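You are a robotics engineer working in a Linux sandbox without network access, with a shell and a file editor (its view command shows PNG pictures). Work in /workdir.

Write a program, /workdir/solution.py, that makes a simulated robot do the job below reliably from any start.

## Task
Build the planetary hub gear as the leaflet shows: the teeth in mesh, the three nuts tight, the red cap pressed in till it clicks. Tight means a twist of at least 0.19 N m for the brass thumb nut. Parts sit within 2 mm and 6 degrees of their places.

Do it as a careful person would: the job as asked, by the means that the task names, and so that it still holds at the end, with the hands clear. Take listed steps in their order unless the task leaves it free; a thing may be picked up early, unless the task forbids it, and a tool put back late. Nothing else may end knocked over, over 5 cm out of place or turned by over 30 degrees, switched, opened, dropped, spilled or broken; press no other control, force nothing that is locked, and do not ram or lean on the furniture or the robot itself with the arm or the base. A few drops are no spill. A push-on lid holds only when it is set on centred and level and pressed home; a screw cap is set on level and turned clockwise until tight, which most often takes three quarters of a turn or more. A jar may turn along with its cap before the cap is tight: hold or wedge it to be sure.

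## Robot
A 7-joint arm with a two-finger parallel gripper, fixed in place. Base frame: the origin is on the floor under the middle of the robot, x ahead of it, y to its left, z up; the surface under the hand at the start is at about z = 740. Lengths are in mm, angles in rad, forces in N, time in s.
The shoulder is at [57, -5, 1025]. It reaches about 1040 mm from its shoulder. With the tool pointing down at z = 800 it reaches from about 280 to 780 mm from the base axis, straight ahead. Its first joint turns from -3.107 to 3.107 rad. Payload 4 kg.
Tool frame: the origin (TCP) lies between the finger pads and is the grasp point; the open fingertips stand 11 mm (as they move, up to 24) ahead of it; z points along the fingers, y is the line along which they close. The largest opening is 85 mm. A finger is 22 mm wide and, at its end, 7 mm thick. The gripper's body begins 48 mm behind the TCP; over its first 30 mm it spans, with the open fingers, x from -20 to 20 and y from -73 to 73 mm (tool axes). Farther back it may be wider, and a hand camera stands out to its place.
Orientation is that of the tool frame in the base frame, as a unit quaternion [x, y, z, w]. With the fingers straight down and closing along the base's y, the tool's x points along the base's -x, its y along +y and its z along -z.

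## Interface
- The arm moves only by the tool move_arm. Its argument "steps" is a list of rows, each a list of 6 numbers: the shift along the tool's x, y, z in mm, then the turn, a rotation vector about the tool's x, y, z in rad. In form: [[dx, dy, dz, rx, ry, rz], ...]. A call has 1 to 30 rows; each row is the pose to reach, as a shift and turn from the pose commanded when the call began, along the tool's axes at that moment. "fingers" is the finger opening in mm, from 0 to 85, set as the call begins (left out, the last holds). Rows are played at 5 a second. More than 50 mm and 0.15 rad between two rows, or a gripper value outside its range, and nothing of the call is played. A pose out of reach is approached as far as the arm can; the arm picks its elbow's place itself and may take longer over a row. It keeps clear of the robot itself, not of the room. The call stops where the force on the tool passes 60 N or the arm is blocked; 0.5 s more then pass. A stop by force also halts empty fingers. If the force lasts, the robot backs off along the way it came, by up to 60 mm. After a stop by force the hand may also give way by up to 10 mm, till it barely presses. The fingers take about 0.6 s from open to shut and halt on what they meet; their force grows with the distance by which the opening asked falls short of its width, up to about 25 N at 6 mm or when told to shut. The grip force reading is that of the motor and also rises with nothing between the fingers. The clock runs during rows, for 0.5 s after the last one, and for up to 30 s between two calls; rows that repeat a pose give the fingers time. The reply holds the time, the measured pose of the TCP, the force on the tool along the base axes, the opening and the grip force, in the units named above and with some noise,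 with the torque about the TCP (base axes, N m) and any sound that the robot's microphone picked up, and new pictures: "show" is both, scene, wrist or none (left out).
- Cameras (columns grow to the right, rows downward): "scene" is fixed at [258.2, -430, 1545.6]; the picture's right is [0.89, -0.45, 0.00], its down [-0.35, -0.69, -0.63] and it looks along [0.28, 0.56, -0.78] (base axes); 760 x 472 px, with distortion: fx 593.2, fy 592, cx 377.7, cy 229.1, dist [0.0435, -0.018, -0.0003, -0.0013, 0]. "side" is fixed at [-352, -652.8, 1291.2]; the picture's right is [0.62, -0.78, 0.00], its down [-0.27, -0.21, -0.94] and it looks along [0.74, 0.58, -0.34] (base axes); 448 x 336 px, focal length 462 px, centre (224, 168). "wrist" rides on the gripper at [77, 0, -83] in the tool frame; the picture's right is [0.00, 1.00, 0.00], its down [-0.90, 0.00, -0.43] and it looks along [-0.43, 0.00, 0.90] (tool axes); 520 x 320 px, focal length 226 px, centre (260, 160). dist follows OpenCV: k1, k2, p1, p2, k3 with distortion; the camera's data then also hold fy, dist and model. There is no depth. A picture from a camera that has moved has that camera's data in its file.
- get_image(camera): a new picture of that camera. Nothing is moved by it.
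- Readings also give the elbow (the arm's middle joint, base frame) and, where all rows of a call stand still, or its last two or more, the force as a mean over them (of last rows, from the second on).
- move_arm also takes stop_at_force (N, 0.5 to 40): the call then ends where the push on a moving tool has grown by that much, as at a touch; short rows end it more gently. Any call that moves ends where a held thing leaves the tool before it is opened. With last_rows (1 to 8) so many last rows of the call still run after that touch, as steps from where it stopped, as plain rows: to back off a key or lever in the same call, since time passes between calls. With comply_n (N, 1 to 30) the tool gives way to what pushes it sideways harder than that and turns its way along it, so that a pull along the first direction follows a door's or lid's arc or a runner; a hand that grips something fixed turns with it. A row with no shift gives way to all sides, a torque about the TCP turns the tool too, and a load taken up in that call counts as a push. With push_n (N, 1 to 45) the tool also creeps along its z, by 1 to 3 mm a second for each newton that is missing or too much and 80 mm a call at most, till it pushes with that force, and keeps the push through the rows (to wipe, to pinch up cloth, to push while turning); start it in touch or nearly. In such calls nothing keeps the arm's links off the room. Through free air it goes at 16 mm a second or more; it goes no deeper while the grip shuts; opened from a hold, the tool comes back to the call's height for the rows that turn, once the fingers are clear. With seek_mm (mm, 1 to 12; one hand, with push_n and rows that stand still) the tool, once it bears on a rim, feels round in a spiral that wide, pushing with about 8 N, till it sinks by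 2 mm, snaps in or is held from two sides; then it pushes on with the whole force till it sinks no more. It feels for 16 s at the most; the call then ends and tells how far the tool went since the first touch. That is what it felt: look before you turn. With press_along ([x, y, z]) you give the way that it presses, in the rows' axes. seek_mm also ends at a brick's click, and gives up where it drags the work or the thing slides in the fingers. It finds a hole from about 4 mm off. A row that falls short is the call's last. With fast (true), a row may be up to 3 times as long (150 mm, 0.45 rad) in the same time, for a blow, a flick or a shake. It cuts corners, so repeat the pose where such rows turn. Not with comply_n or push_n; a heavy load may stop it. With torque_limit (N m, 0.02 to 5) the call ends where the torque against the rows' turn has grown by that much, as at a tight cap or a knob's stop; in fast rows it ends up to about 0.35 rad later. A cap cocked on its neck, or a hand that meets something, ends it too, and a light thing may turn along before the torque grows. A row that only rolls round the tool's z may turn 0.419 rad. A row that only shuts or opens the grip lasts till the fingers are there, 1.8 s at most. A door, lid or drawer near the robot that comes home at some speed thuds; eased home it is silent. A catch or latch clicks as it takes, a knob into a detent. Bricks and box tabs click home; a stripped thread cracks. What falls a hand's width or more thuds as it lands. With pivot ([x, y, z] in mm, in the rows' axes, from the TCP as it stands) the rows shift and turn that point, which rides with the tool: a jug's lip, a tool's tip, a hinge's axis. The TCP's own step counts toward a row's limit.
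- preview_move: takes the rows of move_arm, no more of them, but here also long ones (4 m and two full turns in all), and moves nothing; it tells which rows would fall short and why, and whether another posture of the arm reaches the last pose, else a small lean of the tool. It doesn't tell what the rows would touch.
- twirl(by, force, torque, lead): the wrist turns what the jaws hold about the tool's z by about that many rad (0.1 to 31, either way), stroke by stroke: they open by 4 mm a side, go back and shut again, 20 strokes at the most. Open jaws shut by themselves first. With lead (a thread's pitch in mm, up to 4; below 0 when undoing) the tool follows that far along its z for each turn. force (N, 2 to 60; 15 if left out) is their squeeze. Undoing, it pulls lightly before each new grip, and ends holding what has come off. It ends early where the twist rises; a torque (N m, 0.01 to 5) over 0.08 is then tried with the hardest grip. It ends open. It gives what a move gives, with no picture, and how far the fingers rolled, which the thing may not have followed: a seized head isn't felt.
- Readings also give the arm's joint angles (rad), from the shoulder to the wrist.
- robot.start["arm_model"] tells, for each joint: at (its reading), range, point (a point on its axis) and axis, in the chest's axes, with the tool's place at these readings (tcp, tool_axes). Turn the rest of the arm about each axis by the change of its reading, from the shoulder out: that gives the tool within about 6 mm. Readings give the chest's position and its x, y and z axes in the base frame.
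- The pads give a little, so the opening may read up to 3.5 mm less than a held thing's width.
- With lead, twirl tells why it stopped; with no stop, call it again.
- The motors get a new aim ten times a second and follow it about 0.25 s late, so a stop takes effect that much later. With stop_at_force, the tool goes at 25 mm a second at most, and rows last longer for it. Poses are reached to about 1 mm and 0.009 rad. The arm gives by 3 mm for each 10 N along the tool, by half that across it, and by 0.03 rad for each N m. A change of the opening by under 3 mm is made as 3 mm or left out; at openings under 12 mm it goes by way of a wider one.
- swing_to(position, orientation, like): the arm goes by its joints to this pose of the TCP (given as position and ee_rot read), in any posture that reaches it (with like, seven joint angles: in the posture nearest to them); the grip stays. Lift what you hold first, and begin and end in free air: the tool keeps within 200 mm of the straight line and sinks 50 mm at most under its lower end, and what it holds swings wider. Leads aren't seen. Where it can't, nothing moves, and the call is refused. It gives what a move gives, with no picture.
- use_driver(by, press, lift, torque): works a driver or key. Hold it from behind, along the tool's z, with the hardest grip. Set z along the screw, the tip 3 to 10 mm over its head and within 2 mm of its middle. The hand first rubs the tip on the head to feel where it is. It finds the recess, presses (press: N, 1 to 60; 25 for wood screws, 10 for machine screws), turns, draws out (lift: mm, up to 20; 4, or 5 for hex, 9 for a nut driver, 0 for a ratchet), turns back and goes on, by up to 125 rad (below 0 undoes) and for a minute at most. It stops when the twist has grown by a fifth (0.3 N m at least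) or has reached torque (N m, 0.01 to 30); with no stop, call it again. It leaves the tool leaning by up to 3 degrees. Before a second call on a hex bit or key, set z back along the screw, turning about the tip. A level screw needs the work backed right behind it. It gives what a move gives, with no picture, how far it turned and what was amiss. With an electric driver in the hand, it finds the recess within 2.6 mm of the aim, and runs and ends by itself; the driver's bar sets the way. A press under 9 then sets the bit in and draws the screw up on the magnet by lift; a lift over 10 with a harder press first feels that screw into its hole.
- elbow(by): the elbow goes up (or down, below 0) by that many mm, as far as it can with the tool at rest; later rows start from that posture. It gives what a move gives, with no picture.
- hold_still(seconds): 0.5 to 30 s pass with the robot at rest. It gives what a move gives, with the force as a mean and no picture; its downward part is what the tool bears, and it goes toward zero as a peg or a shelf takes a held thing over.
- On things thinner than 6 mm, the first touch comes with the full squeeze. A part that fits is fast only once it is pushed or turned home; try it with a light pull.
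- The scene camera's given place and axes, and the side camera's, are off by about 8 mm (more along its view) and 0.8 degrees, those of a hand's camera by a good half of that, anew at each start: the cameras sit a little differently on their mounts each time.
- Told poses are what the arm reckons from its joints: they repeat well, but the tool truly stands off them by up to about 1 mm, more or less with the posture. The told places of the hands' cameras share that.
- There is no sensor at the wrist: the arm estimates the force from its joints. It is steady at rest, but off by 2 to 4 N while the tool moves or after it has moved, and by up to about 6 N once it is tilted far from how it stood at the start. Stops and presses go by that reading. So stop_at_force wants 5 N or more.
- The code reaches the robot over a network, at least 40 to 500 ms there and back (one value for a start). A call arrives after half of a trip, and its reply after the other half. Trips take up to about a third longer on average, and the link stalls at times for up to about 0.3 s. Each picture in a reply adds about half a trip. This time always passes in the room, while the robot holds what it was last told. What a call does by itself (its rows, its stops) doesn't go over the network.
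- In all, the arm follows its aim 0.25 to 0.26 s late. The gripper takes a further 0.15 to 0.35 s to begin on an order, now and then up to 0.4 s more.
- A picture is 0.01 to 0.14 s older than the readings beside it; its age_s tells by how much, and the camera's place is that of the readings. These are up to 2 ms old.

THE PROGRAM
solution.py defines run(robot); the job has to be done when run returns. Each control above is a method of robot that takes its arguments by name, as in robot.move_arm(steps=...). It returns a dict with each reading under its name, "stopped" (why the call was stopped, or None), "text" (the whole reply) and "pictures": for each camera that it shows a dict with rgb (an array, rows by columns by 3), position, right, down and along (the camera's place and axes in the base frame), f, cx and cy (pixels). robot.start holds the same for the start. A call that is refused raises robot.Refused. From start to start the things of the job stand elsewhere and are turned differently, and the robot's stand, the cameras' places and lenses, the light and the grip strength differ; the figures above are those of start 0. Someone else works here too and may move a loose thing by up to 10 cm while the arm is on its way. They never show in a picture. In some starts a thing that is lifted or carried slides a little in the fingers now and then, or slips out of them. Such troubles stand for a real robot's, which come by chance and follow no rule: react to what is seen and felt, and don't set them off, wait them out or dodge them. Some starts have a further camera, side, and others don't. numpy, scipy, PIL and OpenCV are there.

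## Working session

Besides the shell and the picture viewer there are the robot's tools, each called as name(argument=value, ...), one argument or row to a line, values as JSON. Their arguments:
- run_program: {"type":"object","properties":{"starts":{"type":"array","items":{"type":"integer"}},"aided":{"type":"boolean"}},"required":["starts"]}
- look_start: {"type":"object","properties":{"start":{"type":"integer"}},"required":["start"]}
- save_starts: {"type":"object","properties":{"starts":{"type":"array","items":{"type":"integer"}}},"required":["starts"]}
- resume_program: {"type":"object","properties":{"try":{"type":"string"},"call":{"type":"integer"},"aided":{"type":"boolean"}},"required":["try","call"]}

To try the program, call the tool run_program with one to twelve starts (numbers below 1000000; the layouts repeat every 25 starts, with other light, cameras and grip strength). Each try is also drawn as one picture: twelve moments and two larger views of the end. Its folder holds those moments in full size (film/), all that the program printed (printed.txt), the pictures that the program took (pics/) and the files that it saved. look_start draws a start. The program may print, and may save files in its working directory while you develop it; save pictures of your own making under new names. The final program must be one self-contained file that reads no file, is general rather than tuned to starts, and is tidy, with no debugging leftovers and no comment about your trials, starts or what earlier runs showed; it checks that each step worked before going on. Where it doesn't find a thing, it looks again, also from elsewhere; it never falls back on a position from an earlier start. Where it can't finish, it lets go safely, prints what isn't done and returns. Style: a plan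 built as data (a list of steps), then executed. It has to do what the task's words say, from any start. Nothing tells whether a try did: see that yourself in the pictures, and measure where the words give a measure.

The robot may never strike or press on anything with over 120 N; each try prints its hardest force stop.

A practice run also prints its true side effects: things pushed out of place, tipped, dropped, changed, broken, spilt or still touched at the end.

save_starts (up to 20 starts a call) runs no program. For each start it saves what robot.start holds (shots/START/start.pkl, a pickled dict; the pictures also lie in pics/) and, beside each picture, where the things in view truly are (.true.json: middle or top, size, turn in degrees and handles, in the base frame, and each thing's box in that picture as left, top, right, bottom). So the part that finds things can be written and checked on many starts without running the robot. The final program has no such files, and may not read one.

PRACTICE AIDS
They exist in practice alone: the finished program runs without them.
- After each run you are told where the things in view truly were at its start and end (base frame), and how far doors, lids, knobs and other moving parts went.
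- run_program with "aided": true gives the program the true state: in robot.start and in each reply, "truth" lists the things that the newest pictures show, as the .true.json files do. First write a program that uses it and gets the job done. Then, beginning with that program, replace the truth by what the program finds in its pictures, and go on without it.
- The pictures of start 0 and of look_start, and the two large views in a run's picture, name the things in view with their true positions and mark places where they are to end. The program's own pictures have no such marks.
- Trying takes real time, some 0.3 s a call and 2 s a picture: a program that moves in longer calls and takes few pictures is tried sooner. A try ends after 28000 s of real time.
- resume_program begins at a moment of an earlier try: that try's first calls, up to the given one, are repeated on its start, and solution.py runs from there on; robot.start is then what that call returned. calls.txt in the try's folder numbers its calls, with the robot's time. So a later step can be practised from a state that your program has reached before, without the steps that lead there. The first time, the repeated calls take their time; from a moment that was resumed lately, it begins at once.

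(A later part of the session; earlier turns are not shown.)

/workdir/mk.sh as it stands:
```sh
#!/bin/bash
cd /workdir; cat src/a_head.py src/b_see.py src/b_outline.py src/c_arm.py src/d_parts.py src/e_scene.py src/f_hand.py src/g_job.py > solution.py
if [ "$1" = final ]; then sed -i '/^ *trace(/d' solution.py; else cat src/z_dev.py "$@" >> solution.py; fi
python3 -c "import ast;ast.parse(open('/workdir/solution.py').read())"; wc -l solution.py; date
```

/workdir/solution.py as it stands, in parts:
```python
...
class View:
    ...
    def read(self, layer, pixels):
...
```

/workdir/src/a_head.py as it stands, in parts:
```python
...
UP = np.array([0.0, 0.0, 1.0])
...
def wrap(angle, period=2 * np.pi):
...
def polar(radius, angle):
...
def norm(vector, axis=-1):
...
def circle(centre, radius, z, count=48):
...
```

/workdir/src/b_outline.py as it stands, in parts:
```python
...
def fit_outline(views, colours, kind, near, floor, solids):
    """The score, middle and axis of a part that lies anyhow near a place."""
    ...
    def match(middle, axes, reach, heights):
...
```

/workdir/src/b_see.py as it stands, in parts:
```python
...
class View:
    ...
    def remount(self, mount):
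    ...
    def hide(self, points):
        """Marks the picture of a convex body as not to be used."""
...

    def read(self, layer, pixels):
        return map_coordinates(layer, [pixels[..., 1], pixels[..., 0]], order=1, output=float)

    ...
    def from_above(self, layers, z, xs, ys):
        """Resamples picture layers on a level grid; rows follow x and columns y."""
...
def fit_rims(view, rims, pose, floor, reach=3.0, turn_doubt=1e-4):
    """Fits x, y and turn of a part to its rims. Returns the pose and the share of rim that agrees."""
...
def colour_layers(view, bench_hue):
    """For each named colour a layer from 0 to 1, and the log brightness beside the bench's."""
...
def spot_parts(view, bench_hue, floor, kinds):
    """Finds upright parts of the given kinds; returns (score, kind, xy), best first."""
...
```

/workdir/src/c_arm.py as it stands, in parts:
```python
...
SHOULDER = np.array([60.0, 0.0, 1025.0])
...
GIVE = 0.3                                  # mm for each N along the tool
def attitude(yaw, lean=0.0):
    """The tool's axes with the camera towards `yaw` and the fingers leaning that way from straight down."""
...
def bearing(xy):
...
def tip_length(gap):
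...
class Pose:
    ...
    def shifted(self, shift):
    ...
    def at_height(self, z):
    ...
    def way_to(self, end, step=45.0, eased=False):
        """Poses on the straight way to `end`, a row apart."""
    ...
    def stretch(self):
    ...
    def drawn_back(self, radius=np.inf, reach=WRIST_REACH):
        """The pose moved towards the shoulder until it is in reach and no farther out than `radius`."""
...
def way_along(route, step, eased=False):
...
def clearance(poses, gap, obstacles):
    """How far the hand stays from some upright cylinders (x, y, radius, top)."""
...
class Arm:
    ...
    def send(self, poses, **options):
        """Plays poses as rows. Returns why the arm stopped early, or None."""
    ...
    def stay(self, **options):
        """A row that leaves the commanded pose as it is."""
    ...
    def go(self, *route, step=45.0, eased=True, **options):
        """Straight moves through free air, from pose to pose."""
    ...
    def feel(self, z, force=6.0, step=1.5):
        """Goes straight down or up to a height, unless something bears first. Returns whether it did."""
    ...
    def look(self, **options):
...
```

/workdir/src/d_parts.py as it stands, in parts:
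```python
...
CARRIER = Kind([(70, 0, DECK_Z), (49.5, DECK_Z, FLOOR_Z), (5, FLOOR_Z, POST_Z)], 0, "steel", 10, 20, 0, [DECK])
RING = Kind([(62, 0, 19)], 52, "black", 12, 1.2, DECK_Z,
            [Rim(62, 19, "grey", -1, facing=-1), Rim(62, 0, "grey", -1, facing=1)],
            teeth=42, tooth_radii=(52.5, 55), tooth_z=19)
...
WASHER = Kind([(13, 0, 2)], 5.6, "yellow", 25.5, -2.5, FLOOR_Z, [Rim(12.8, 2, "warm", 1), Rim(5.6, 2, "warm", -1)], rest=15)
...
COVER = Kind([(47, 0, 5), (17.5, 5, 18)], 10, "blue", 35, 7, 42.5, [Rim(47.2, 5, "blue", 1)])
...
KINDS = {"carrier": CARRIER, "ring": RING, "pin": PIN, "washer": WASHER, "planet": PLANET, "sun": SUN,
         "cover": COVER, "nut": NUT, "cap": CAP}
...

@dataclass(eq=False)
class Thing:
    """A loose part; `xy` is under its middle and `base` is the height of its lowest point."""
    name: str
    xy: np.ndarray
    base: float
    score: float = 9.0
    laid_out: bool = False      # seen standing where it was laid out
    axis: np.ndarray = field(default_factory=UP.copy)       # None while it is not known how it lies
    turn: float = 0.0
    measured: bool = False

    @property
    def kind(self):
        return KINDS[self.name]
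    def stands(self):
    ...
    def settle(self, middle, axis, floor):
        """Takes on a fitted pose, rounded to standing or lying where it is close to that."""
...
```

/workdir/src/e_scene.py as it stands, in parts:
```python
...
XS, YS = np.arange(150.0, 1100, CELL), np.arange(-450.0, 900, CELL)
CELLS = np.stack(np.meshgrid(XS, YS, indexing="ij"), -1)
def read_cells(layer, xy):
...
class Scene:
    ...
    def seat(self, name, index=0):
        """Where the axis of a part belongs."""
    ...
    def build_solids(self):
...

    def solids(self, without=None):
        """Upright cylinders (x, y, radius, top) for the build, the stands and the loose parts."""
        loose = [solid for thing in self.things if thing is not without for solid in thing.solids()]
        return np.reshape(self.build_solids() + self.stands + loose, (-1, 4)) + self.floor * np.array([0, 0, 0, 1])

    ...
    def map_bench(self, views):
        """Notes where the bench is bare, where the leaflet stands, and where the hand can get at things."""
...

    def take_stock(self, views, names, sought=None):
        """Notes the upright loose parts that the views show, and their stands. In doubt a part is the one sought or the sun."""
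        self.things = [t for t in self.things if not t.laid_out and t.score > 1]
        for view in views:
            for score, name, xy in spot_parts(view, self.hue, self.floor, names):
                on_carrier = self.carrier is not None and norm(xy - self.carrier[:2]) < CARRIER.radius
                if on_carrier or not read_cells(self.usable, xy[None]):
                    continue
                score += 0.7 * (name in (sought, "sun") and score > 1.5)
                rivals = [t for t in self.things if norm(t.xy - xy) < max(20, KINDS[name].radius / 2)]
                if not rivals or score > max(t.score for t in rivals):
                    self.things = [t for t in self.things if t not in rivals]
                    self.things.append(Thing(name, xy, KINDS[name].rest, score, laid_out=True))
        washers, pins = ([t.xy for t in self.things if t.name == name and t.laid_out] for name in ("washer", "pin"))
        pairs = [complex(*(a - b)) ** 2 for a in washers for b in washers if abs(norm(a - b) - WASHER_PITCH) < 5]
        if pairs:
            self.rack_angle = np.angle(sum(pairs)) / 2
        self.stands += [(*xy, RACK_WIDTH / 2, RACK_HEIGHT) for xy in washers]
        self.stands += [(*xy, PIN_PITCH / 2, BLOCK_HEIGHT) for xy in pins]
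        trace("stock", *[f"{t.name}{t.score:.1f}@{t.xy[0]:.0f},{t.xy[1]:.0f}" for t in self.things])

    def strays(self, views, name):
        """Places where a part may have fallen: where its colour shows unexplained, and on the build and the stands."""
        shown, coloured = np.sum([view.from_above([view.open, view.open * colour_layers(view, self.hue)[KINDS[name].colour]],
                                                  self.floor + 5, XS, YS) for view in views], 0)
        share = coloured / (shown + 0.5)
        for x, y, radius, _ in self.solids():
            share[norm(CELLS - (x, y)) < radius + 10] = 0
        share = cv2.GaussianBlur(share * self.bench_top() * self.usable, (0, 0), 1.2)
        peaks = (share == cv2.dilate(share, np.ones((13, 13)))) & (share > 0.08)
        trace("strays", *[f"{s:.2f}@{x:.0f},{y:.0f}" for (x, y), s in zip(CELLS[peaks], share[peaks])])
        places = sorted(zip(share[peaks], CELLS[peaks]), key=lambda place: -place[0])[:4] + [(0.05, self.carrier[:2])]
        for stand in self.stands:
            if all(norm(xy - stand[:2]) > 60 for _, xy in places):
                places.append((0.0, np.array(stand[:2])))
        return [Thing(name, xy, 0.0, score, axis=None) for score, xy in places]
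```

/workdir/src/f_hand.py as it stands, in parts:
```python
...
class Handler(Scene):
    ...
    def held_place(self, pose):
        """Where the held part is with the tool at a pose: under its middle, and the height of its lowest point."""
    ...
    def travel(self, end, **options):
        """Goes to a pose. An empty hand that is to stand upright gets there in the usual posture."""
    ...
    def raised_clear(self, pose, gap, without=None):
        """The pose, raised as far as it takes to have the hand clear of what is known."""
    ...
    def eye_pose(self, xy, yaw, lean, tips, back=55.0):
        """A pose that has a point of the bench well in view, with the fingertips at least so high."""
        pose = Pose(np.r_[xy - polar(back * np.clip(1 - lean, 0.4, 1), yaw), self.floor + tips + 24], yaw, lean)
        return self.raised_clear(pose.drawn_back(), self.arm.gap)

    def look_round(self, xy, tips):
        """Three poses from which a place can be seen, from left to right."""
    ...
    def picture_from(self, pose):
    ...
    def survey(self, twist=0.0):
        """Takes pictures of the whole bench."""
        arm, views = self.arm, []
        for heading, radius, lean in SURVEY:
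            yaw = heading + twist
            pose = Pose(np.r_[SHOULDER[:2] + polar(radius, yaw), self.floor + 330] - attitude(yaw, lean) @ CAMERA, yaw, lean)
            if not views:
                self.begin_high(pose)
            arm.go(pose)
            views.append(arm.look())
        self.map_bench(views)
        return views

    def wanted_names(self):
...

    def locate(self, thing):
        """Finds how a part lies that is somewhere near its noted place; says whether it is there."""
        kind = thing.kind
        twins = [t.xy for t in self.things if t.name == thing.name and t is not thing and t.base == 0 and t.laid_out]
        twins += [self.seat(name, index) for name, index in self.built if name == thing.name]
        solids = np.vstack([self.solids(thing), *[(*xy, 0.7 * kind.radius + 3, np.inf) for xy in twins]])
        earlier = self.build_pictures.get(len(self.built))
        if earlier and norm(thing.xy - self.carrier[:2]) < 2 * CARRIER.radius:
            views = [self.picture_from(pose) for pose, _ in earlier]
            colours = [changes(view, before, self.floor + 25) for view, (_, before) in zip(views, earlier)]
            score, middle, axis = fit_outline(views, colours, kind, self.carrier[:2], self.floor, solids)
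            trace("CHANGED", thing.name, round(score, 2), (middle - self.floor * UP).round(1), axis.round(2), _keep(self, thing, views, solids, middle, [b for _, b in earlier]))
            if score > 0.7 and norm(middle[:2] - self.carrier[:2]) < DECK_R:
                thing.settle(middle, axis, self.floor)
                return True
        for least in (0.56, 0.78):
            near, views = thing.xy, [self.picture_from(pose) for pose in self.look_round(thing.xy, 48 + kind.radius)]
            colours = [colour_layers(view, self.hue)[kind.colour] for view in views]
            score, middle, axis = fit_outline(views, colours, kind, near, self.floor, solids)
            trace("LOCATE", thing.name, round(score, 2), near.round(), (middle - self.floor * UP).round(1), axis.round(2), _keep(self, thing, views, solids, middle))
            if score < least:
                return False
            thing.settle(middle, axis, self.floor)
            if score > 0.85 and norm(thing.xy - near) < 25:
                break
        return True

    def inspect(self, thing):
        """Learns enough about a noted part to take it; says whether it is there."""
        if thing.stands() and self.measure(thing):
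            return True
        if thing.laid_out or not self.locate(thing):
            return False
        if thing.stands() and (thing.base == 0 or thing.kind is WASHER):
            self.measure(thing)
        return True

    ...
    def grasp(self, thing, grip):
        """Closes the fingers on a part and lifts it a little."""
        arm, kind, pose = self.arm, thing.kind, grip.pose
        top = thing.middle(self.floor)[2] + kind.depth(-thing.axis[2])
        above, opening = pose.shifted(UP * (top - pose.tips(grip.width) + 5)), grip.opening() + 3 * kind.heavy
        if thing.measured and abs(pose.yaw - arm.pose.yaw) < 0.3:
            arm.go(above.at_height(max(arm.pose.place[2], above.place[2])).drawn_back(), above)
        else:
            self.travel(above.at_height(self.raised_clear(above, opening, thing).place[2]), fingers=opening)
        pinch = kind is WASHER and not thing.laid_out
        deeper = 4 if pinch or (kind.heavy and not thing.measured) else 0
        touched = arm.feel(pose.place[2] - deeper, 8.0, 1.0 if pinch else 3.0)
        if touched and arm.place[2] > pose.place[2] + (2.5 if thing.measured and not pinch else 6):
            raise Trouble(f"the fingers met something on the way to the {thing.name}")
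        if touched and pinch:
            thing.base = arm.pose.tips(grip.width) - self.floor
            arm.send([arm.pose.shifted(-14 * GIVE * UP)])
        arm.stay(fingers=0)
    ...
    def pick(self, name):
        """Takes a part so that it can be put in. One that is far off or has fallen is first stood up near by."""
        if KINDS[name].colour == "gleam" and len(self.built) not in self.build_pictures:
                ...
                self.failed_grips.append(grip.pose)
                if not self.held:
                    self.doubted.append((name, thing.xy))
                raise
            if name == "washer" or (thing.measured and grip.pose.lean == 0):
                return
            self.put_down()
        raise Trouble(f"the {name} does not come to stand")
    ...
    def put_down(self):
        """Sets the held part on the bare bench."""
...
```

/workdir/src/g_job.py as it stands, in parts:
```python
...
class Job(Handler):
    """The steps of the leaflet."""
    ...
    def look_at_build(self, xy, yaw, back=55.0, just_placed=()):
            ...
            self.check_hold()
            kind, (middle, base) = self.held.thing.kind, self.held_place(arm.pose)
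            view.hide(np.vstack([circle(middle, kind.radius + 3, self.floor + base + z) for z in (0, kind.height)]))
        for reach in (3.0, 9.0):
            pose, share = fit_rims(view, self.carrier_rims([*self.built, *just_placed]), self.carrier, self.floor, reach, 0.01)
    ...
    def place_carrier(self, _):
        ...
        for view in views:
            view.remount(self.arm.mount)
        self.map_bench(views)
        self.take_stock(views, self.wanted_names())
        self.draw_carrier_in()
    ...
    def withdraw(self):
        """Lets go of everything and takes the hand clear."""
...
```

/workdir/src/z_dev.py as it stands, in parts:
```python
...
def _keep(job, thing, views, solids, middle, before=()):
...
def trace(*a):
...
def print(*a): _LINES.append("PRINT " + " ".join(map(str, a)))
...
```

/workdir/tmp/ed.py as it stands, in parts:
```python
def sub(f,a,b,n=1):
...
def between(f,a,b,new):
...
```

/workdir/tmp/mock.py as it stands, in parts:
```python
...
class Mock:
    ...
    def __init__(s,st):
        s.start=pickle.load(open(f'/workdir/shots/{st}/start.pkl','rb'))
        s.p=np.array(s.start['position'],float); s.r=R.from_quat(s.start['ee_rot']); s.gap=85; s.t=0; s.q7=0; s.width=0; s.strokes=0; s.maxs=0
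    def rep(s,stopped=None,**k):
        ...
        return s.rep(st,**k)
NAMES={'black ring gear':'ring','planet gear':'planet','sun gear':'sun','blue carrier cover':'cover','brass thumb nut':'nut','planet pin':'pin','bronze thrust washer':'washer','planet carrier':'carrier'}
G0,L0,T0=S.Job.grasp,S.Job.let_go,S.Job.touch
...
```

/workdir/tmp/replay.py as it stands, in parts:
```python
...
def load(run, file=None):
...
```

```bash
cd /workdir; cat > tmp/loc.py <<'E'
import glob,re,numpy as np
rows=[]
for f in sorted(glob.glob('runs/02[01]*/trace.txt')):
    prev=None
    for l in open(f):
        m=re.match(r'\[(\d+)\] (LOCATE|CHANGED) (\w+) ([\d.-]+) (.*)',l)
        if not m: continue
        nums=[float(x) for x in re.findall(r'-?\d+\.?\d*',m[5])]
        if m[2]=='LOCATE': nums=nums[2:]
        mid=np.array(nums[:3]); ax=np.array(nums[3:6]); tr=np.array(nums[6:9]) if len(nums)>8 else np.full(3,999)
        err=np.linalg.norm(mid-tr)
        key=(f[5:16],m[2],m[3],tuple((mid/6).round()))
        if key in [r[0] for r in rows[-6:]] and float(m[4])<1.3 and sum(key==r[0] for r in rows)>=2: continue
        rows.append((key,int(m[1]),float(m[4]),mid,err))
for kind in ('LOCATE','CHANGED'):
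  for name in ('pin','planet','washer','sun','nut','cap','cover','ring'):
    R=[r for r in rows if r[0][1]==kind and r[0][2]==name]
    if not R: continue
    good=sorted(r[2] for r in R if r[4]<5); bad=sorted(((r[2],int(r[3][2]),r[0][0][:3]+r[0][0][-2:],r[1]) for r in R if r[4]>=5),reverse=True)
    print(kind,name,'good',len(good),good[:8],'\n    bad',len(bad),bad[:9])
E
python3 tmp/loc.py
cat > tmp/slips3.py <<'E'
import glob,re
from collections import Counter
n=Counter(); s=Counter()
for f in sorted(glob.glob('runs/01[2-9]*/trace.txt')+glob.glob('runs/02*/trace.txt')):
    if f[5:8] in ('018','019'): continue
    last=None
    for l in open(f):
        m=re.match(r'\[(\d+)\] grip (\w+) .*?\] ([\d.]+)',l)
        if m: last=m[2]+('_pinch' if m[2]=='washer' and float(m[3])<25.5 else ''); n[last]+=1
        if 'INJECTED' in l: last=None
        if 'STOPPED' in l and 'left the tool' in l and last: s[last]+=1; last=None
print({k:(s[k],n[k]) for k in n})
E
python3 tmp/slips3.py
```

```text
LOCATE pin good 25 [0.95, 0.95, 0.99, 1.0, 1.01, 1.02, 1.03, 1.04] 
    bad 42 [(0.77, 9, '02043', 161), (0.61, 21, '02025', 583), (0.6, 22, '02025', 356), (0.59, 20, '02029', 293), (0.59, 19, '02025', 362), (0.59, 14, '02025', 368), (0.58, 19, '02025', 589), (0.57, 20, '02025', 467), (0.57, 15, '02025', 485)]
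LOCATE planet good 28 [0.64, 0.67, 0.68, 0.68, 0.69, 0.69, 0.69, 0.69] 
    bad 84 [(0.63, 48, '02155', 488), (0.61, 48, '02155', 1370), (0.61, 48, '02155', 1009), (0.61, 47, '02155', 1822), (0.6, 48, '02155', 2001), (0.6, 48, '02155', 739), (0.6, 46, '02155', 494), (0.59, 48, '02155', 1643), (0.59, 48, '02155', 1097)]
LOCATE washer good 44 [0.89, 1.38, 1.39, 1.46, 1.47, 1.48, 1.5, 1.5] 
    bad 13 [(1.79, 17, '02152', 200), (1.72, 21, '02152', 318), (1.7, 21, '02152', 312), (1.7, 18, '02152', 344), (1.7, 17, '02152', 338), (1.26, 11, '02026', 500), (1.16, 11, '02026', 520), (1.16, 9, '02026', 506), (1.01, 24, '02152', 451)]
LOCATE sun good 10 [1.46, 1.47, 1.51, 1.52, 1.6, 1.61, 1.65, 1.68] 
    bad 1 [(0.33, 82, '02151', 434)]
LOCATE nut good 15 [1.65, 1.78, 1.84, 1.85, 1.86, 1.86, 1.88, 1.89] 
    bad 25 [(2.14, 12, '02156', 479), (2.14, 11, '02158', 533), (2.14, 11, '02158', 486), (2.14, 10, '02158', 527), (1.97, 11, '02158', 374), (1.96, 11, '02158', 438), (1.96, 10, '02158', 459), (1.94, 12, '02158', 549), (1.94, 10, '02160', 583)]
LOCATE cap good 0 [] 
    bad 11 [(2.16, 9, '02027', 305), (2.15, 10, '02039', 353), (2.15, 10, '02039', 347), (2.13, 10, '02027', 311), (2.12, 10, '02027', 289), (2.09, 10, '02043', 439), (2.09, 6, '02039', 331), (2.07, 7, '02039', 325), (1.75, 67, '02037', 583)]
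LOCATE cover good 25 [0.55, 1.37, 1.37, 1.39, 1.39, 1.39, 1.4, 1.4] 
    bad 59 [(0.54, 47, '02029', 1196), (0.54, 47, '02029', 891), (0.54, 47, '02029', 645), (0.53, 47, '02029', 1444), (0.53, 47, '02029', 1318), (0.53, 47, '02029', 1074), (0.53, 47, '02029', 1013), (0.53, 47, '02029', 769), (0.53, 47, '02029', 584)]
LOCATE ring good 10 [1.4, 1.41, 1.42, 1.46, 1.47, 1.48, 1.49, 1.53] 
    bad 2 [(1.46, 13, '02043', 60), (1.4, 10, '02026', 63)]
CHANGED pin good 0 [] 
    bad 3 [(0.46, 14, '02155', 137), (0.43, 16, '02155', 170), (0.42, 14, '02155', 224)]
CHANGED planet good 2 [0.98, 1.02] 
    bad 14 [(0.42, 26, '02155', 1091), (0.4, 35, '02155', 2095), (0.4, 29, '02155', 1549), (0.4, 29, '02155', 1003), (0.4, 28, '02155', 1191), (0.4, 28, '02155', 830), (0.4, 28, '02155', 651), (0.39, 28, '02155', 1913), (0.39, 28, '02155', 1452)]
{'washer': (21, 166), 'pin': (1, 180), 'planet': (6, 135), 'sun': (1, 53), 'cap': (0, 40), 'nut': (9, 137), 'ring': (5, 115), 'cover': (2, 63), 'washer_pinch': (12, 50)}
```

```bash
cd /workdir; sed -i "s/if 'INJECTED' in l: last=None/if 'INJECTED' in l or 'STEP' in l or 'lowered' in l or 'put down' in l: last=None/" tmp/slips3.py; python3 tmp/slips3.py; cat tmp/ed.py; cat > tmp/lf.py <<'E'
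from L import *
import glob
exec(open('/workdir/solution.py').read().split('# ---- development harness')[0])
for run in ('021_start56','021_start55'):
    S=pickle.load(open(f'runs/{run}/states.pkl','rb')); st=pickle.loads(S[max(S)])
    lf=st['leaflet']; print(run, lf[:,:2].min(0), lf[:,:2].max(0), len(lf))
    for x in np.unique(lf[:,0]): 
        r=lf[lf[:,0]==x]; print(x, r[:,1].min(), r[:,1].max(), r[:,3].max().round())
E
PYTHONPATH=$PYTHONPATH:tmp python3 tmp/lf.py | head -40
```

```text
{'washer': (19, 166), 'pin': (1, 180), 'planet': (6, 135), 'sun': (1, 53), 'cap': (0, 40), 'nut': (9, 137), 'ring': (5, 115), 'cover': (2, 63), 'washer_pinch': (9, 50)}
def sub(f,a,b,n=1):
    f=f if '/' in f else [g for g in __import__('glob').glob('src/*.py') if g.split('/')[1].startswith(f)][0]
    s=open(f).read(); assert s.count(a)>=1,(f,a); assert n==0 or s.count(a)==n,(f,a,s.count(a)); open(f,'w').write(s.replace(a,b))
def between(f,a,b,new):
    f=f if '/' in f else [g for g in __import__('glob').glob('src/*.py') if g.split('/')[1].startswith(f)][0]
    s=open(f).read(); i=s.index(a); j=s.index(b,i) if b else len(s); open(f,'w').write(s[:i]+new+s[j:])
021_start56 [810. -70.] [1090.  390.] 157
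810.0 -50.0 370.0 815.0
830.0 -50.0 370.0 875.0
850.0 -50.0 370.0 935.0
870.0 -50.0 370.0 995.0
890.0 -50.0 370.0 1040.0
910.0 -50.0 370.0 1040.0
930.0 -50.0 370.0 1040.0
1030.0 390.0 390.0 800.0
1050.0 -70.0 390.0 860.0
1070.0 390.0 390.0 920.0
1090.0 -70.0 390.0 980.0
021_start55 [ 810. -230.] [1090.  570.] 157
810.0 -70.0 330.0 845.0
830.0 -70.0 330.0 905.0
850.0 -70.0 330.0 965.0
870.0 -70.0 330.0 1025.0
890.0 -70.0 330.0 1040.0
910.0 -70.0 330.0 1040.0
930.0 310.0 310.0 1040.0
1010.0 490.0 530.0 830.0
1030.0 470.0 550.0 890.0
1050.0 -230.0 570.0 950.0
1070.0 -110.0 470.0 935.0
1090.0 -90.0 -90.0 950.0
```

```bash
cd /workdir; for f in runs/01[2-7]*/trace.txt runs/02*/trace.txt; do awk -v f=${f:5:11} '/ grip washer/{g=$0; n=NR} /INJECTED|STEP|lowered|put down/{g=""} /STOPPED.*left the tool/{ if(g!="") {print f, substr(g,1,100), "->", substr($0,1,36), $(NF-2),$(NF-1),$NF; g=""} }' $f; done | head -40
```

```text
012_start0/ [39] grip washer [ 0.43  0.1  21.2 ] 26.0 24.8 [-0.3, -0.3, -0.9] -0.03 0.0 -> [58] STOPPED stopped in row 3: the h the measured one
012_start0/ [66] grip washer [-0.05  0.21 21.1 ] 26.0 24.8 [2.0, 0.1, -1.2] -0.12 0.0 -> [85] STOPPED stopped in row 4: the h the measured one
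012_start0/ [93] grip washer [ 0.29  0.01 21.4 ] 26.0 24.5 [0.4, 0.4, -0.9] 0.16 0.0 -> [112] STOPPED stopped in row 4: the  the measured one
012_start11 [49] grip washer [-0.05 -0.43 21.1 ] 26.0 42.2 [-0.2, -0.4, 0.5] 0.11 0.0 -> [68] STOPPED stopped in row 4: the h the measured one
012_start11 [76] grip washer [-0.24  0.29 21.5 ] 26.0 41.4 [-0.4, 0.8, -0.3] -0.08 0.0 -> [95] STOPPED stopped in row 3: the h the measured one
012_start12 [66] grip washer [-0.49  0.23 21.3 ] 26.0 25.2 [0.9, 1.3, 0.7] -0.3 0.0 -> [85] STOPPED stopped in row 3: the h the measured one
012_start12 [93] grip washer [ 0.27 -0.13 21.8 ] 26.0 25.0 [-0.1, -0.5, 0.5] -0.2 0.0 -> [112] STOPPED stopped in row 3: the  the measured one
012_start14 [39] grip washer [-0.35  0.29 21.3 ] 25.9 21.3 [0.3, -0.3, 2.4] -0.28 0.0 -> [58] STOPPED stopped in row 4: the h the measured one
012_start14 [66] grip washer [ 0.06  0.09 21.3 ] 25.9 22.0 [0.9, -0.1, 0.7] -0.37 0.0 -> [85] STOPPED stopped in row 4: the h the measured one
012_start14 [93] grip washer [-0.16  0.01 22.  ] 25.9 22.0 [1.4, -0.1, 0.8] -0.19 0.0 -> [112] STOPPED stopped in row 3: the  the measured one
012_start15 [39] grip washer [-0.45 -0.23 20.8 ] 25.9 33.5 [-1.6, 0.2, 0.1] -0.05 0.0 -> [58] STOPPED stopped in row 3: the h the measured one
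012_start15 [66] grip washer [-0.    0.11 21.5 ] 25.9 34.1 [-0.5, -1.2, 1.1] 0.13 0.0 -> [85] STOPPED stopped in row 3: the h the measured one
012_start15 [93] grip washer [-0.02 -0.16 21.7 ] 25.9 33.8 [1.0, -0.3, 0.3] 0.04 0.0 -> [112] STOPPED stopped in row 3: the  the measured one
012_start2/ [39] grip washer [-0.26 -0.01 21.2 ] 26.0 22.2 [-0.9, -0.8, 1.3] -0.12 0.0 -> [58] STOPPED stopped in row 3: the h the measured one
012_start2/ [66] grip washer [-0.18  0.13 21.4 ] 26.0 21.7 [0.3, 0.2, 0.7] -0.2 0.0 -> [85] STOPPED stopped in row 4: the h the measured one
012_start2/ [93] grip washer [ 0.34  0.05 21.3 ] 26.0 21.5 [0.5, 0.7, 0.4] 0.05 0.0 -> [112] STOPPED stopped in row 3: the  the measured one
012_start5/ [39] grip washer [-0.24  0.12 21.5 ] 26.1 36.8 [0.5, -0.6, 1.8] -0.08 0.0 -> [58] STOPPED stopped in row 3: the h the measured one
012_start5/ [66] grip washer [ 0.04 -0.11 21.5 ] 26.1 36.4 [0.0, 0.1, 0.6] 0.15 0.0 -> [85] STOPPED stopped in row 4: the h the measured one
012_start9/ [59] grip washer [-0.02  0.22 21.3 ] 26.0 41.4 [0.1, 0.1, 1.1] 0.45 0.0 -> [78] STOPPED stopped in row 3: the h the measured one
020_start26 [325] grip washer [-8.32 -0.76 22.18] 24.1 21.9 [-0.4, -1.0, 10.3] 1.3 1.05 0.92 -> [326] STOPPED stopped in row 4: the  [523.6, 70.7, 786.1]
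020_start33 [233] grip washer [-10.86  -0.75  23.68] 24.7 19.2 [-2.0, -1.1, 13.2] -0.26 0.45 0.45 -> [235] STOPPED stopped in row 2: the  [469.1, 151.7, 817.0]
020_start33 [281] grip washer [-10.99  -0.36  23.95] 24.5 19.1 [-2.5, -3.8, 13.4] -0.52 0.45 0.45 -> [282] STOPPED stopped in row 3: the  [504.6, 98.3, 771.3]
020_start33 [305] grip washer [-10.26   1.33  24.4 ] 23.3 19.9 [-1.5, 1.4, 15.4] -0.78 0.9 0.9 -> [306] STOPPED stopped in row 4: the  [497.9, 109.2, 771.1]
020_start37 [269] grip washer [-10.53   0.16  23.94] 24.8 30.7 [-5.0, -1.6, 13.0] 0.26 0.45 0.45 -> [271] STOPPED stopped in row 9: the  [424.7, 259.7, 832.5]
021_start50 [193] grip washer [-10.48  -0.84  23.86] 24.9 43.7 [-0.5, -1.8, 9.7] 0.26 0.45 0.45 -> [195] STOPPED stopped in row 5: the  [493.9, 55.1, 823.6]
021_start50 [246] grip washer [-9.94  0.26 24.33] 24.9 43.4 [-0.7, -1.6, 13.0] 1.04 0.6 0.6 -> [248] STOPPED stopped in row 5: the  [502.2, 115.4, 832.5]
021_start50 [372] grip washer [-8.76 -0.2  24.78] 24.9 43.4 [1.5, -2.3, 8.6] 2.34 0.45 0.45 -> [374] STOPPED stopped in row 18: the [481.5, 125.3, 833.0]
021_start52 [181] grip washer [-9.41 -0.12 24.36] 24.8 38.0 [0.7, 1.0, 15.0] 1.3 0.45 0.45 -> [186] STOPPED stopped in row 2: the  [441.5, 195.3, 833.1]
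```

```bash
cd /workdir; cp -r src src_v5; cat > tmp/e1.py <<'E'
from ed import *
sub('b_see','''    def read(self, layer, pixels):''','''    def hide_cylinder(self, xy, radius, low, high):
        self.hide(np.vstack([circle(xy, radius, low), circle(xy, radius, high)]))

    def read(self, layer, pixels):''')
sub('g_','''            kind, (middle, base) = self.held.thing.kind, self.held_place(arm.pose)
            view.hide(np.vstack([circle(middle, kind.radius + 3, self.floor + base + z) for z in (0, kind.height)]))
''','''            kind, (middle, base) = self.held.thing.kind, self.held_place(arm.pose)
            view.hide_cylinder(middle, kind.radius + 3, self.floor + base, self.floor + base + kind.height)
''')
between('e_','    def take_stock(','        washers, pins = ','''    def take_stock(self, views, names, sought=None):
        """Notes the upright loose parts that the views show, and their stands. In doubt a part is the one sought or the sun."""
        earlier = [t for t in self.things if t.laid_out]
        self.things = [t for t in self.things if t.score == CERTAIN]
        for view in views:
            for score, name, xy in spot_parts(view, self.hue, self.floor, names):
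                on_stand = KINDS[name].rest > 0
                if not read_cells(self.usable, xy[None]) or (not on_stand and any(norm(xy - s[:2]) < s[2] for s in self.stands)):
                    continue
                score += 0.7 * (name in (sought, "sun") and score > 1.5)
                laid_out = on_stand or not sought or any(t.name == name and norm(t.xy - xy) < 12 for t in earlier)
                rivals = [t for t in self.things if norm(t.xy - xy) < max(20, KINDS[name].radius / 2)]
                if not rivals or score > max(t.score for t in rivals):
                    self.things = [t for t in self.things if t not in rivals]
                    self.things.append(Thing(name, xy, KINDS[name].rest, score, laid_out))
''')
between('e_','    def strays(','        share = cv2.Gauss','''    def hide_build(self, views):
        for view in views if self.carrier is not None else []:
            view.hide_cylinder(self.carrier, CARRIER.radius - 4, self.floor, self.floor + RING.seat + RING.height)
            view.hide_cylinder(self.carrier, COVER.radius + 4, self.floor, self.build_top() + self.floor)

    def hide_look_alikes(self, views, name):
        """Takes the parts that are accounted for and could pass for the one sought out of some views."""
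        known = [(t.kind, t.xy, t.base) for t in self.things if t.laid_out and t.kind.colour == KINDS[name].colour]
        known += [(KINDS[name], self.seat(name, index), KINDS[name].seat) for built, index in self.built if built == name]
        for view, (kind, xy, base) in product(views, known):
            for radius, low, high in kind.profile:
                view.hide_cylinder(xy, radius + 2.5, self.floor + base + low, self.floor + base + high)

    def strays(self, views, name):
        """Places where a part may have fallen: where its colour shows unexplained, and on the build and the stands."""
        colours = [colour_layers(view, self.hue)[KINDS[name].colour] for view in views]
        self.hide_look_alikes(views, name)
        shown, coloured = np.sum([view.from_above([view.open, view.open * colour], self.floor + 5, XS, YS)
                                  for view, colour in zip(views, colours)], 0)
        share = coloured / (shown + 0.5)
        for x, y, radius, _ in self.stands + [solid for t in self.things if t.laid_out for solid in t.solids()]:
            share[norm(CELLS - (x, y)) < radius + 5] = 0
''')
sub('e_','''    def solids(self, without=None):''','''    def build_top(self):
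        return max(top for *_, top in self.build_solids())

    def solids(self, without=None):''')
sub('d_','''@dataclass(eq=False)
class Thing:''','''CERTAIN = 9.0               # the score of a part that has been in the fingers


@dataclass(eq=False)
class Thing:''')
sub('d_',"score: float = 9.0","score: float = CERTAIN")
sub('d_',"""

CERTAIN = 9.0 ""","""CERTAIN = 9.0 """)
sub('f_','''        self.map_bench(views)
        return views
''','''        self.hide_build(views)
        self.map_bench(views)
        return views
''')
sub('g_','''            view.remount(self.arm.mount)
        self.map_bench(views)''','''            view.remount(self.arm.mount)
        self.hide_build(views)
        self.map_bench(views)''')
between('f_','    def locate(','        earlier = self.build_pictures','''    def locate(self, thing):
        """Finds how a part lies that is somewhere near its noted place; says whether it is there."""
        kind = thing.kind
        twins = [(*self.seat(name, index), 0.7 * kind.radius + 3, np.inf) for name, index in self.built if name == thing.name]
        solids = np.vstack([self.solids(thing), *twins])
''')
between('f_','        for least in (0.56, 0.78):','    def inspect(','''        for second in (False, True):
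            near, views = thing.xy, [self.picture_from(pose) for pose in self.look_round(thing.xy, 48 + kind.radius)]
            colours = [colour_layers(view, self.hue)[kind.colour] for view in views]
            self.hide_look_alikes(views, thing.name)
            score, middle, axis = fit_outline(views, colours, kind, near, self.floor, solids)
            trace("LOCATE", thing.name, round(score, 2), near.round(), (middle - self.floor * UP).round(1), axis.round(2), _keep(self, thing, views, solids, middle))
            thing.settle(middle, axis, self.floor)
            if score < 0.56:
                return False
            if score > (0.78 if second else 0.85) and (second or norm(thing.xy - near) < 25):
                return True
        return score > 0.62 and thing.base == 0 and norm(thing.xy - near) < 3       # faint, but twice the same on bare bench

''')
sub('f_','''        return self.raised_clear(pose.drawn_back(), self.arm.gap)
''','''        pose = pose.drawn_back()
        while clearance([pose], self.arm.gap, self.leaflet) < 8:
            pose = pose.drawn_back(norm(pose.place[:2] - SHOULDER[:2]) - 10)
        return self.raised_clear(pose, self.arm.gap)
''')
sub('f_','''                if not self.held:
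                    self.doubted.append((name, thing.xy))
                raise
''','''                if not self.held:
                    self.doubted.append((name, thing.xy))
                if not self.held and not (thing.laid_out and thing.kind.rest):
                    thing.laid_out, thing.measured, thing.axis = False, False, None
                raise
''')
sub('f_','''        if thing.measured and abs(pose.yaw - arm.pose.yaw) < 0.3:
            arm.go(above.at_height(max(arm.pose.place[2], above.place[2])).drawn_back(), above)
        else:
            self.travel(above.at_height(self.raised_clear(above, opening, thing).place[2]), fingers=opening)
''','''        if thing.measured and (thing.laid_out or thing.base == 0) and abs(pose.yaw - arm.pose.yaw) < 0.3:
            arm.go(above.at_height(max(arm.pose.place[2], above.place[2])).drawn_back(), above)
        else:
            self.travel(above.at_height(self.raised_clear(above, opening, thing).place[2]), fingers=opening)
''')
E
PYTHONPATH=$PYTHONPATH:tmp python3 tmp/e1.py; grep -n "CERTAIN" -B3 -A3 src/d_parts.py | head -30
```

```text
74-NUT_LEAD = 1.0              # of its thread
75-NUT_TIPS = 63.5             # fingertips that turn a nut pass over the cover's boss
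76-NUT_TWIST = 0.4             # N m at the wrist that end a stroke: well over the 0.19 asked and the reading's noise
77:CERTAIN = 9.0               # the score of a part that has been in the fingers
78-
79-
80-@dataclass(eq=False)
--
83-    name: str
84-    xy: np.ndarray
85-    base: float
86:    score: float = CERTAIN
87-    laid_out: bool = False      # seen standing where it was laid out
88-    axis: np.ndarray = field(default_factory=UP.copy)       # None while it is not known how it lies
89-    turn: float = 0.0
```

```bash
cd /workdir; tail -22 tmp/dev_pinch2.py; grep -h PINCH runs/018*/trace.txt runs/019*/trace.txt | head -5; cat tmp/p5.py; cat tmp/sv.py
```

```text
            f0 = arm.reply["contact_force"][2]
            arm.stay(fingers=close)
            if close == 24: arm.stay(fingers=0)
            z1, g1, gf, f1 = arm.place[2] - grip.place[2], arm.gap, arm.reply["gripper_force"], arm.reply["contact_force"][2]
            off = (arm.place - grip.place)[:2] @ polar(1, yaw)
            arm.send((arm.pose.way_to(grip.shifted(2 * UP), 0.8) if slow else []) + (grip.shifted(2 * UP) if slow else arm.pose).way_to(grip.shifted(15 * UP), 4.0))
            g2 = arm.gap
            if g1 > 20 and g2 > 23: arm.send([arm.pose.shifted(k * UP) for k in (10, 30, 40, 40, 40, 30, 10, 0, 0, 0)])
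            arm.look()
            w, tilt = where(xy)
            trace("PINCH", dict(lean=float(lean), press=int(press), close=float(close), back=float(back), opening=float(opening), slow=int(slow), err=float(((xy - true[:2]) @ polar(1, yaw)).round(2)), off=float(off.round(2)), touched=touched,
                  z0=round(float(z0), 1), z1=round(float(z1), 1), f0=f0, f1=f1, g1=g1, gf=gf, g2=g2, up=round(float(w[2] - job.floor), 1), tilt=tilt,
                  moved=round(float((w[:2] - true[:2]) @ polar(1, yaw)), 1)))
            if w[2] - job.floor > 5:
                shift = np.clip(home - w[:2], -15, 15)
                arm.send(arm.pose.way_to(grip.shifted(np.r_[shift, 2.0]), 5.0)); arm.stay(fingers=36)
                xy = w[:2] + shift
            else:
                xy = w[:2]
        except Trouble as t:
            trace("TROUBLE", t)
    job.withdraw()
[57] PINCH {'lean': 0.15, 'press': 3, 'close': 24.0, 'back': 6.0, 'err': 0.21, 'off': 0.6, 'touched': True, 'z0': 0.3, 'z1': 0.9, 'f0': 0.9, 'f1': 1.5, 'g1': 24.7, 'gf': 1.4, 'g2': 0.0, 'up': 1.2, 'tilt': 0, 'moved': 0.0}
[66] PINCH {'lean': 0.75, 'press': 3, 'close': 24.0, 'back': 0.0, 'err': 0.06, 'off': 0.25, 'touched': True, 'z0': 0.3, 'z1': 0.4, 'f0': 0.2, 'f1': 2.3, 'g1': 25.2, 'gf': 8.2, 'g2': 24.7, 'up': 15.2, 'tilt': 0, 'moved': 0.0}
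[80] PINCH {'lean': 0.0, 'press': 3, 'close': 0.0, 'back': 11.0, 'err': -0.29, 'off': 0.79, 'touched': True, 'z0': 0.5, 'z1': 1.0, 'f0': 1.6, 'f1': 3.7, 'g1': 25.2, 'gf': 23.1, 'g2': 24.7, 'up': 15.2, 'tilt': 0, 'moved': -2.0}
[91] PINCH {'lean': 0.3, 'press': 22, 'close': 0.0, 'back': 2.0, 'err': 0.76, 'off': 1.04, 'touched': True, 'z0': 0.1, 'z1': 0.5, 'f0': 11.2, 'f1': 11.0, 'g1': 24.7, 'gf': 23.2, 'g2': 24.7, 'up': 15.2, 'tilt': 0, 'moved': -1.0}
[102] PINCH {'lean': 0.0, 'press': 12, 'close': 24.0, 'back': 11.0, 'err': 0.55, 'off': 1.95, 'touched': True, 'z0': 0.6, 'z1': 1.9, 'f0': 5.6, 'f1': 7.6, 'g1': 23.7, 'gf': 6.1, 'g2': 0.0, 'up': 1.2, 'tilt': 0, 'moved': 0.0}
from L import *
rows=[d for d in pickle.load(open('tmp/pinch.pkl','rb')) if 7.5<=d['rel']%30<=22.5]
def tab(key,bins,sel):
    v=[d for d in rows if sel(d)]; x=np.array([key(d) for d in v]); ok=np.array([d['ok'] for d in v]); cap=np.array([d['g1']>24.3 and d['z1']-d['z0']<1.2 for d in v])
    print('  '.join(f"[{a},{b}) {ok[(x>=a)&(x<b)].sum()}/{cap[(x>=a)&(x<b)].sum()}/{((x>=a)&(x<b)).sum()}" for a,b in zip(bins,bins[1:])))
print('lean',end=' '); tab(lambda d:d['lean'],[0,.1,.2,.35,.5,.65,1],lambda d:1)
for lean in (.15,.3,.45,.6,.75):
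    print(lean,end=' '); tab(lambda d:d['e'],[-9,-3,-2,-1,0,1,2,6],lambda d:d['lean']==lean)
for r in '89':
 for c in (0,21.5,24):
  print(r,'close',c,'press',end=' '); tab(lambda d:d['press'],[0,8,18,40],lambda d:d['lean']>=.3 and d['close']==c and d['run'][2]==r)
print('gap0',end=' '); tab(lambda d:d['gap0'],[20,28,29.5,31.5,33,40],lambda d:d['lean']>=.3)
for r in sorted({d['run'][9:] for d in rows}):
    v=[d for d in rows if d['run'][9:]==r and d['lean']>=.3]; print(r,sum(d['ok'] for d in v),len(v),max(d['gf'] for d in v),end=' | ')
from meas import *
from multiprocessing import Pool
cv2.setNumThreads(1)
def survey_of(run):
    c=calib(run); C=calls(run)
    ids=[k for k in range(1,min(len(C),40)) if 'wrist' in (C[k][2].get('pictures') or {})][:8 if run<'021' else 9]
    T={}
    for k in ids:
        for t in C[k][2].get('truth') or []:
            for nm,full in S._NAMES.items():
                if t['name'].endswith(full) and nm!='carrier' and not (nm=='pin' and 'block' in t['name']): T[nm,round(t['centre'][0]/4),round(t['centre'][1]/4)]=(nm,np.array(t['centre'][:2]))
                if t['name'].endswith(full) and nm=='carrier': car=np.r_[t['centre'][:2],0]
    return [view_at(C,k,c[0]) for k in ids],c[1],list(T.values()),car
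def one(run):
    try: views,floor,T,car=survey_of(run)
    except Exception as e: return run+' skip'
    sc=Scene(); sc.floor=floor; sc.carrier=car; sc.map_bench(views); sc.take_stock(views,[k for k in KINDS if k!='carrier'])
    miss=[f"{n}@{xy[0]:.0f},{xy[1]:.0f}" for n,xy in T if not any(t.name==n and norm(t.xy-xy)<14 for t in sc.things)]
    false=[f"{t.name}{t.score:.1f}" for t in sc.things if not any(t.name==n and norm(t.xy-xy)<14 for n,xy in T)]
    low=min((t.score,t.name) for t in sc.things if any(t.name==n and norm(t.xy-xy)<14 for n,xy in T))
    return f"{run} n{len(T)} MISS {miss} false {false} low {low[1]}{low[0]:.1f}"
if __name__=='__main__':
    runs={}
    for f in sorted(glob.glob(sys.argv[1] if len(sys.argv)>1 else 'runs/0[12]*/trace.txt')):
        r=f.split('/')[1]
        if r>='015' and ' calib ' in open(f).read(): runs[r.split('_')[1]]=r
    with Pool(2) as p:
        for l in p.imap(one,runs.values()): print(l,flush=True)
```

```bash
cd /workdir; sed -i 's/sc.carrier=car; sc.map_bench(views)/sc.carrier=car; sc.hide_build(views); sc.map_bench(views)/' tmp/sv.py; ./mk.sh && PYTHONPATH=$PYTHONPATH:tmp python3 tmp/sv.py 'runs/021*/trace.txt' 2>&1 | tail -14; python3 tmp/mock.py 0 13 2>&1 | tail -5
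cat > tmp/dev_pinch3.py <<'E'

def _run(robot):
    job = Job(robot); trace("JOB", job, [])
    arm = job.arm
    rng = np.random.default_rng(9 + int(abs(robot.start["position"][0] * 10 + robot.start["position"][1] * 1000)))
    job.place_carrier(0)
    job.pick("washer"); job.put_down()
    home = job.things.pop().xy.copy()
    def where(xy):
        t = [x for x in arm.reply["truth"] if x["name"].endswith("thrust washer")]
        t = min(t, key=lambda x: norm(np.array(x["centre"][:2]) - xy))
        return np.array(t["centre"]), t.get("tilt"), t.get("yaw")
    xy = home
    for trial in range(18):
        try:
            lean = rng.choice([0.3, 0.45]); press = rng.choice([14, 28]); close = rng.choice([0, 22.8]); back = rng.choice([1.0, 3.0]); turn = rng.choice([0.0, 0.8])
            for off in (rng.uniform(-0.3, 0.3), 0.7, -0.7, 1.1, -1.1, 1.5):
                yaw = bearing(xy) + off
                if Pose(np.r_[xy, job.floor + 25], yaw, lean).stretch() > 330: break
            job.travel(job.eye_pose(xy, yaw, lean, 22), fingers=34)
            view = arm.look()
            true, tilt, wyaw = where(xy)
            if norm(true[:2] - xy) > 100 or true[2] > job.floor + 4: break
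            xy = fit_rims(view, WASHER.rims, true[:2], job.floor, 4.0)[0][:2]
            rel = np.degrees(yaw) - wyaw * (-1 if False else 1)
            yaw += np.radians(wrap(15 - rel, 30.0) + rng.uniform(-4, 4)) * (trial % 3 > 0)
            ax = attitude(yaw, lean)
            grip = Pose(np.r_[xy - polar(back, yaw), job.floor] + ax @ [11, 0, -tip_length(25.5)], yaw, lean)
            arm.go(grip.shifted(8 * UP))
            arm.feel(grip.place[2] - 6, 8.0, 1.0)
            arm.send([arm.pose.shifted(-press * GIVE * UP)])
            arm.stay(fingers=close)
            g1, gf = arm.gap, arm.reply["gripper_force"]
            arm.send(arm.pose.way_to(grip.shifted(18 * UP), 5.0))
            g2, t0, lost = arm.gap, arm.reply["t"], None
            if g1 > 23.5 and g2 > 23.5:
                side = (home - xy) / (norm(home - xy) + 1e-6) * 30 if norm(home - xy) > 5 else polar(30, yaw + 1.57)
                a = grip.shifted(20 * UP); b = Pose(grip.place + np.r_[side, 35], yaw - turn * np.sign(off), lean)
                for leg in range(3):
                    if arm.send(way_along([a, b, a], 12.0)) or arm.gap < 23.3:
                        lost = round(arm.reply["t"] - t0, 1); break
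            arm.look()
            w, tilt, _ = where(xy)
            trace("PINCH", dict(lean=float(lean), press=int(press), close=float(close), back=float(back), turn=float(turn), rel=round(float((np.degrees(yaw) - wyaw) % 30), 1),
                  g1=g1, gf=gf, g2=g2, g3=arm.gap, lost=lost, dur=round(arm.reply["t"] - t0, 1), up=round(float(w[2] - job.floor), 1), tilt=tilt))
            if w[2] - job.floor > 5:
                shift = np.clip(home - w[:2], -15, 15)
                arm.send(arm.pose.way_to(grip.shifted(np.r_[shift, 2.0]), 5.0)); arm.stay(fingers=36)
                xy = w[:2] + shift
            else:
                xy = w[:2]
        except Trouble as t:
            trace("TROUBLE", t)
    job.withdraw()
E
./mk.sh tmp/dev_pinch3.py
```

```text
1947 solution.py
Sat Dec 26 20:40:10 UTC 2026
021_start50 n15 MISS [] false ['sun1.3', 'sun1.2', 'sun1.2', 'cap2.0', 'sun1.2', 'sun1.2', 'nut2.6'] low cover1.6
021_start51 n15 MISS [] false ['nut2.4', 'cap2.0', 'sun1.2', 'sun1.2', 'sun1.2'] low cover1.6
021_start52 n15 MISS [] false ['sun1.3', 'nut2.1', 'cap2.0'] low cover1.6
021_start53 n15 MISS [] false ['cap2.0', 'pin1.1', 'sun1.4', 'sun1.3', 'nut2.4'] low cover1.6
021_start54 n15 MISS [] false ['cap2.0', 'nut1.9'] low cover1.6
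021_start55 n15 MISS [] false ['sun1.3', 'cap2.0'] low cover1.6
021_start56 n15 MISS [] false ['sun1.3', 'cap2.0', 'nut2.4'] low cover1.6
021_start57 n15 MISS [] false ['cap2.0', 'sun1.2', 'nut2.4'] low cover1.6
021_start58 n15 MISS [] false ['cap2.0', 'pin1.1', 'sun1.3', 'nut2.3'] low cover1.6
021_start59 n15 MISS [] false ['sun1.3', 'sun1.2', 'sun1.2', 'sun1.3', 'sun1.2', 'cap2.0', 'nut2.3'] low cover1.6
021_start60 n15 MISS [] false ['sun1.3', 'nut2.3', 'cap2.0', 'sun1.2', 'sun1.3'] low cover1.6
021_start68 n15 MISS [] false ['cap2.0', 'nut2.5'] low cover1.6
[706] TROUBLE the nut does not take on its thread
[739] TROUBLE the nut does not take on its thread
[772] TROUBLE the nut does not take on its thread
[805] TROUBLE the nut does not take on its thread
[838] TROUBLE the nut does not take on its thread
2001 solution.py
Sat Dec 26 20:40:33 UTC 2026
```

```bash
cd /workdir; cat > tmp/e2.py <<'E'
from ed import *
sub('e_','''                on_stand = KINDS[name].rest > 0
                if not read_cells(self.usable, xy[None]) or (not on_stand and any(norm(xy - s[:2]) < s[2] for s in self.stands)):
                    continue
''','''                if not read_cells(self.usable, xy[None]):
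                    continue
''')
sub('e_',"laid_out = on_stand or not sought or","laid_out = KINDS[name].rest > 0 or not sought or")
sub('e_','''        trace("stock",''','''        self.things = [t for t in self.things
                       if t.kind.rest or t.score == CERTAIN or all(norm(t.xy - stand[:2]) > stand[2] + 6 for stand in self.stands)]
        trace("stock",''')
E
PYTHONPATH=$PYTHONPATH:tmp python3 tmp/e2.py;  ./mk.sh && PYTHONPATH=$PYTHONPATH:tmp python3 tmp/sv.py 'runs/02*/trace.txt' 2>&1 | tail -24; ./mk.sh tmp/dev_pinch3.py
```

```text
1948 solution.py
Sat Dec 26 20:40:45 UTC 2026
020_start25 n15 MISS [] false ['cap2.0', 'nut2.7'] low cover1.6
020_start26 n15 MISS [] false ['nut2.1', 'cap2.0'] low washer1.4
020_start27 n15 MISS [] false ['cap2.0', 'pin1.7'] low cover1.6
020_start29 n15 MISS ['ring@645,515', 'planet@334,81'] false ['cap2.0', 'ring2.1', 'nut2.4'] low cover1.6
020_start30 n15 MISS [] false ['nut2.4', 'cap2.0'] low cover1.6
020_start33 n15 MISS ['pin@406,408'] false ['pin1.6', 'cap2.0', 'nut2.1'] low washer1.4
020_start34 n15 MISS [] false ['nut2.0', 'cap2.0'] low cover1.6
020_start37 n15 MISS [] false ['cap2.0', 'nut2.5'] low cover1.6
020_start39 n15 MISS [] false ['cap2.0', 'nut2.7'] low cover1.6
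020_start40 n15 MISS [] false ['nut2.3', 'cap2.0'] low cover1.6
020_start43 n15 MISS [] false ['cap2.0', 'nut2.4'] low cover1.6
020_start44 n15 MISS [] false ['nut2.1', 'cap2.0'] low cover1.6
021_start50 n15 MISS [] false ['cap2.0', 'nut2.6'] low cover1.6
021_start51 n15 MISS [] false ['nut2.4', 'cap2.0'] low cover1.6
021_start52 n15 MISS [] false ['nut2.1', 'cap2.0'] low cover1.6
021_start53 n15 MISS [] false ['cap2.0', 'pin1.1', 'nut2.4'] low cover1.6
021_start54 n15 MISS [] false ['cap2.0', 'nut1.9'] low cover1.6
021_start55 n15 MISS [] false ['cap2.0'] low cover1.6
021_start56 n15 MISS [] false ['cap2.0', 'nut2.4'] low cover1.6
021_start57 n15 MISS [] false ['cap2.0', 'nut2.4'] low cover1.6
021_start58 n15 MISS [] false ['cap2.0', 'pin1.1', 'nut2.3'] low cover1.6
021_start59 n15 MISS [] false ['cap2.0', 'nut2.3'] low cover1.6
021_start60 n15 MISS [] false ['nut2.3', 'cap2.0'] low cover1.6
021_start68 n15 MISS [] false ['cap2.0', 'nut2.5'] low cover1.6
2002 solution.py
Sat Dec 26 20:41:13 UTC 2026
```

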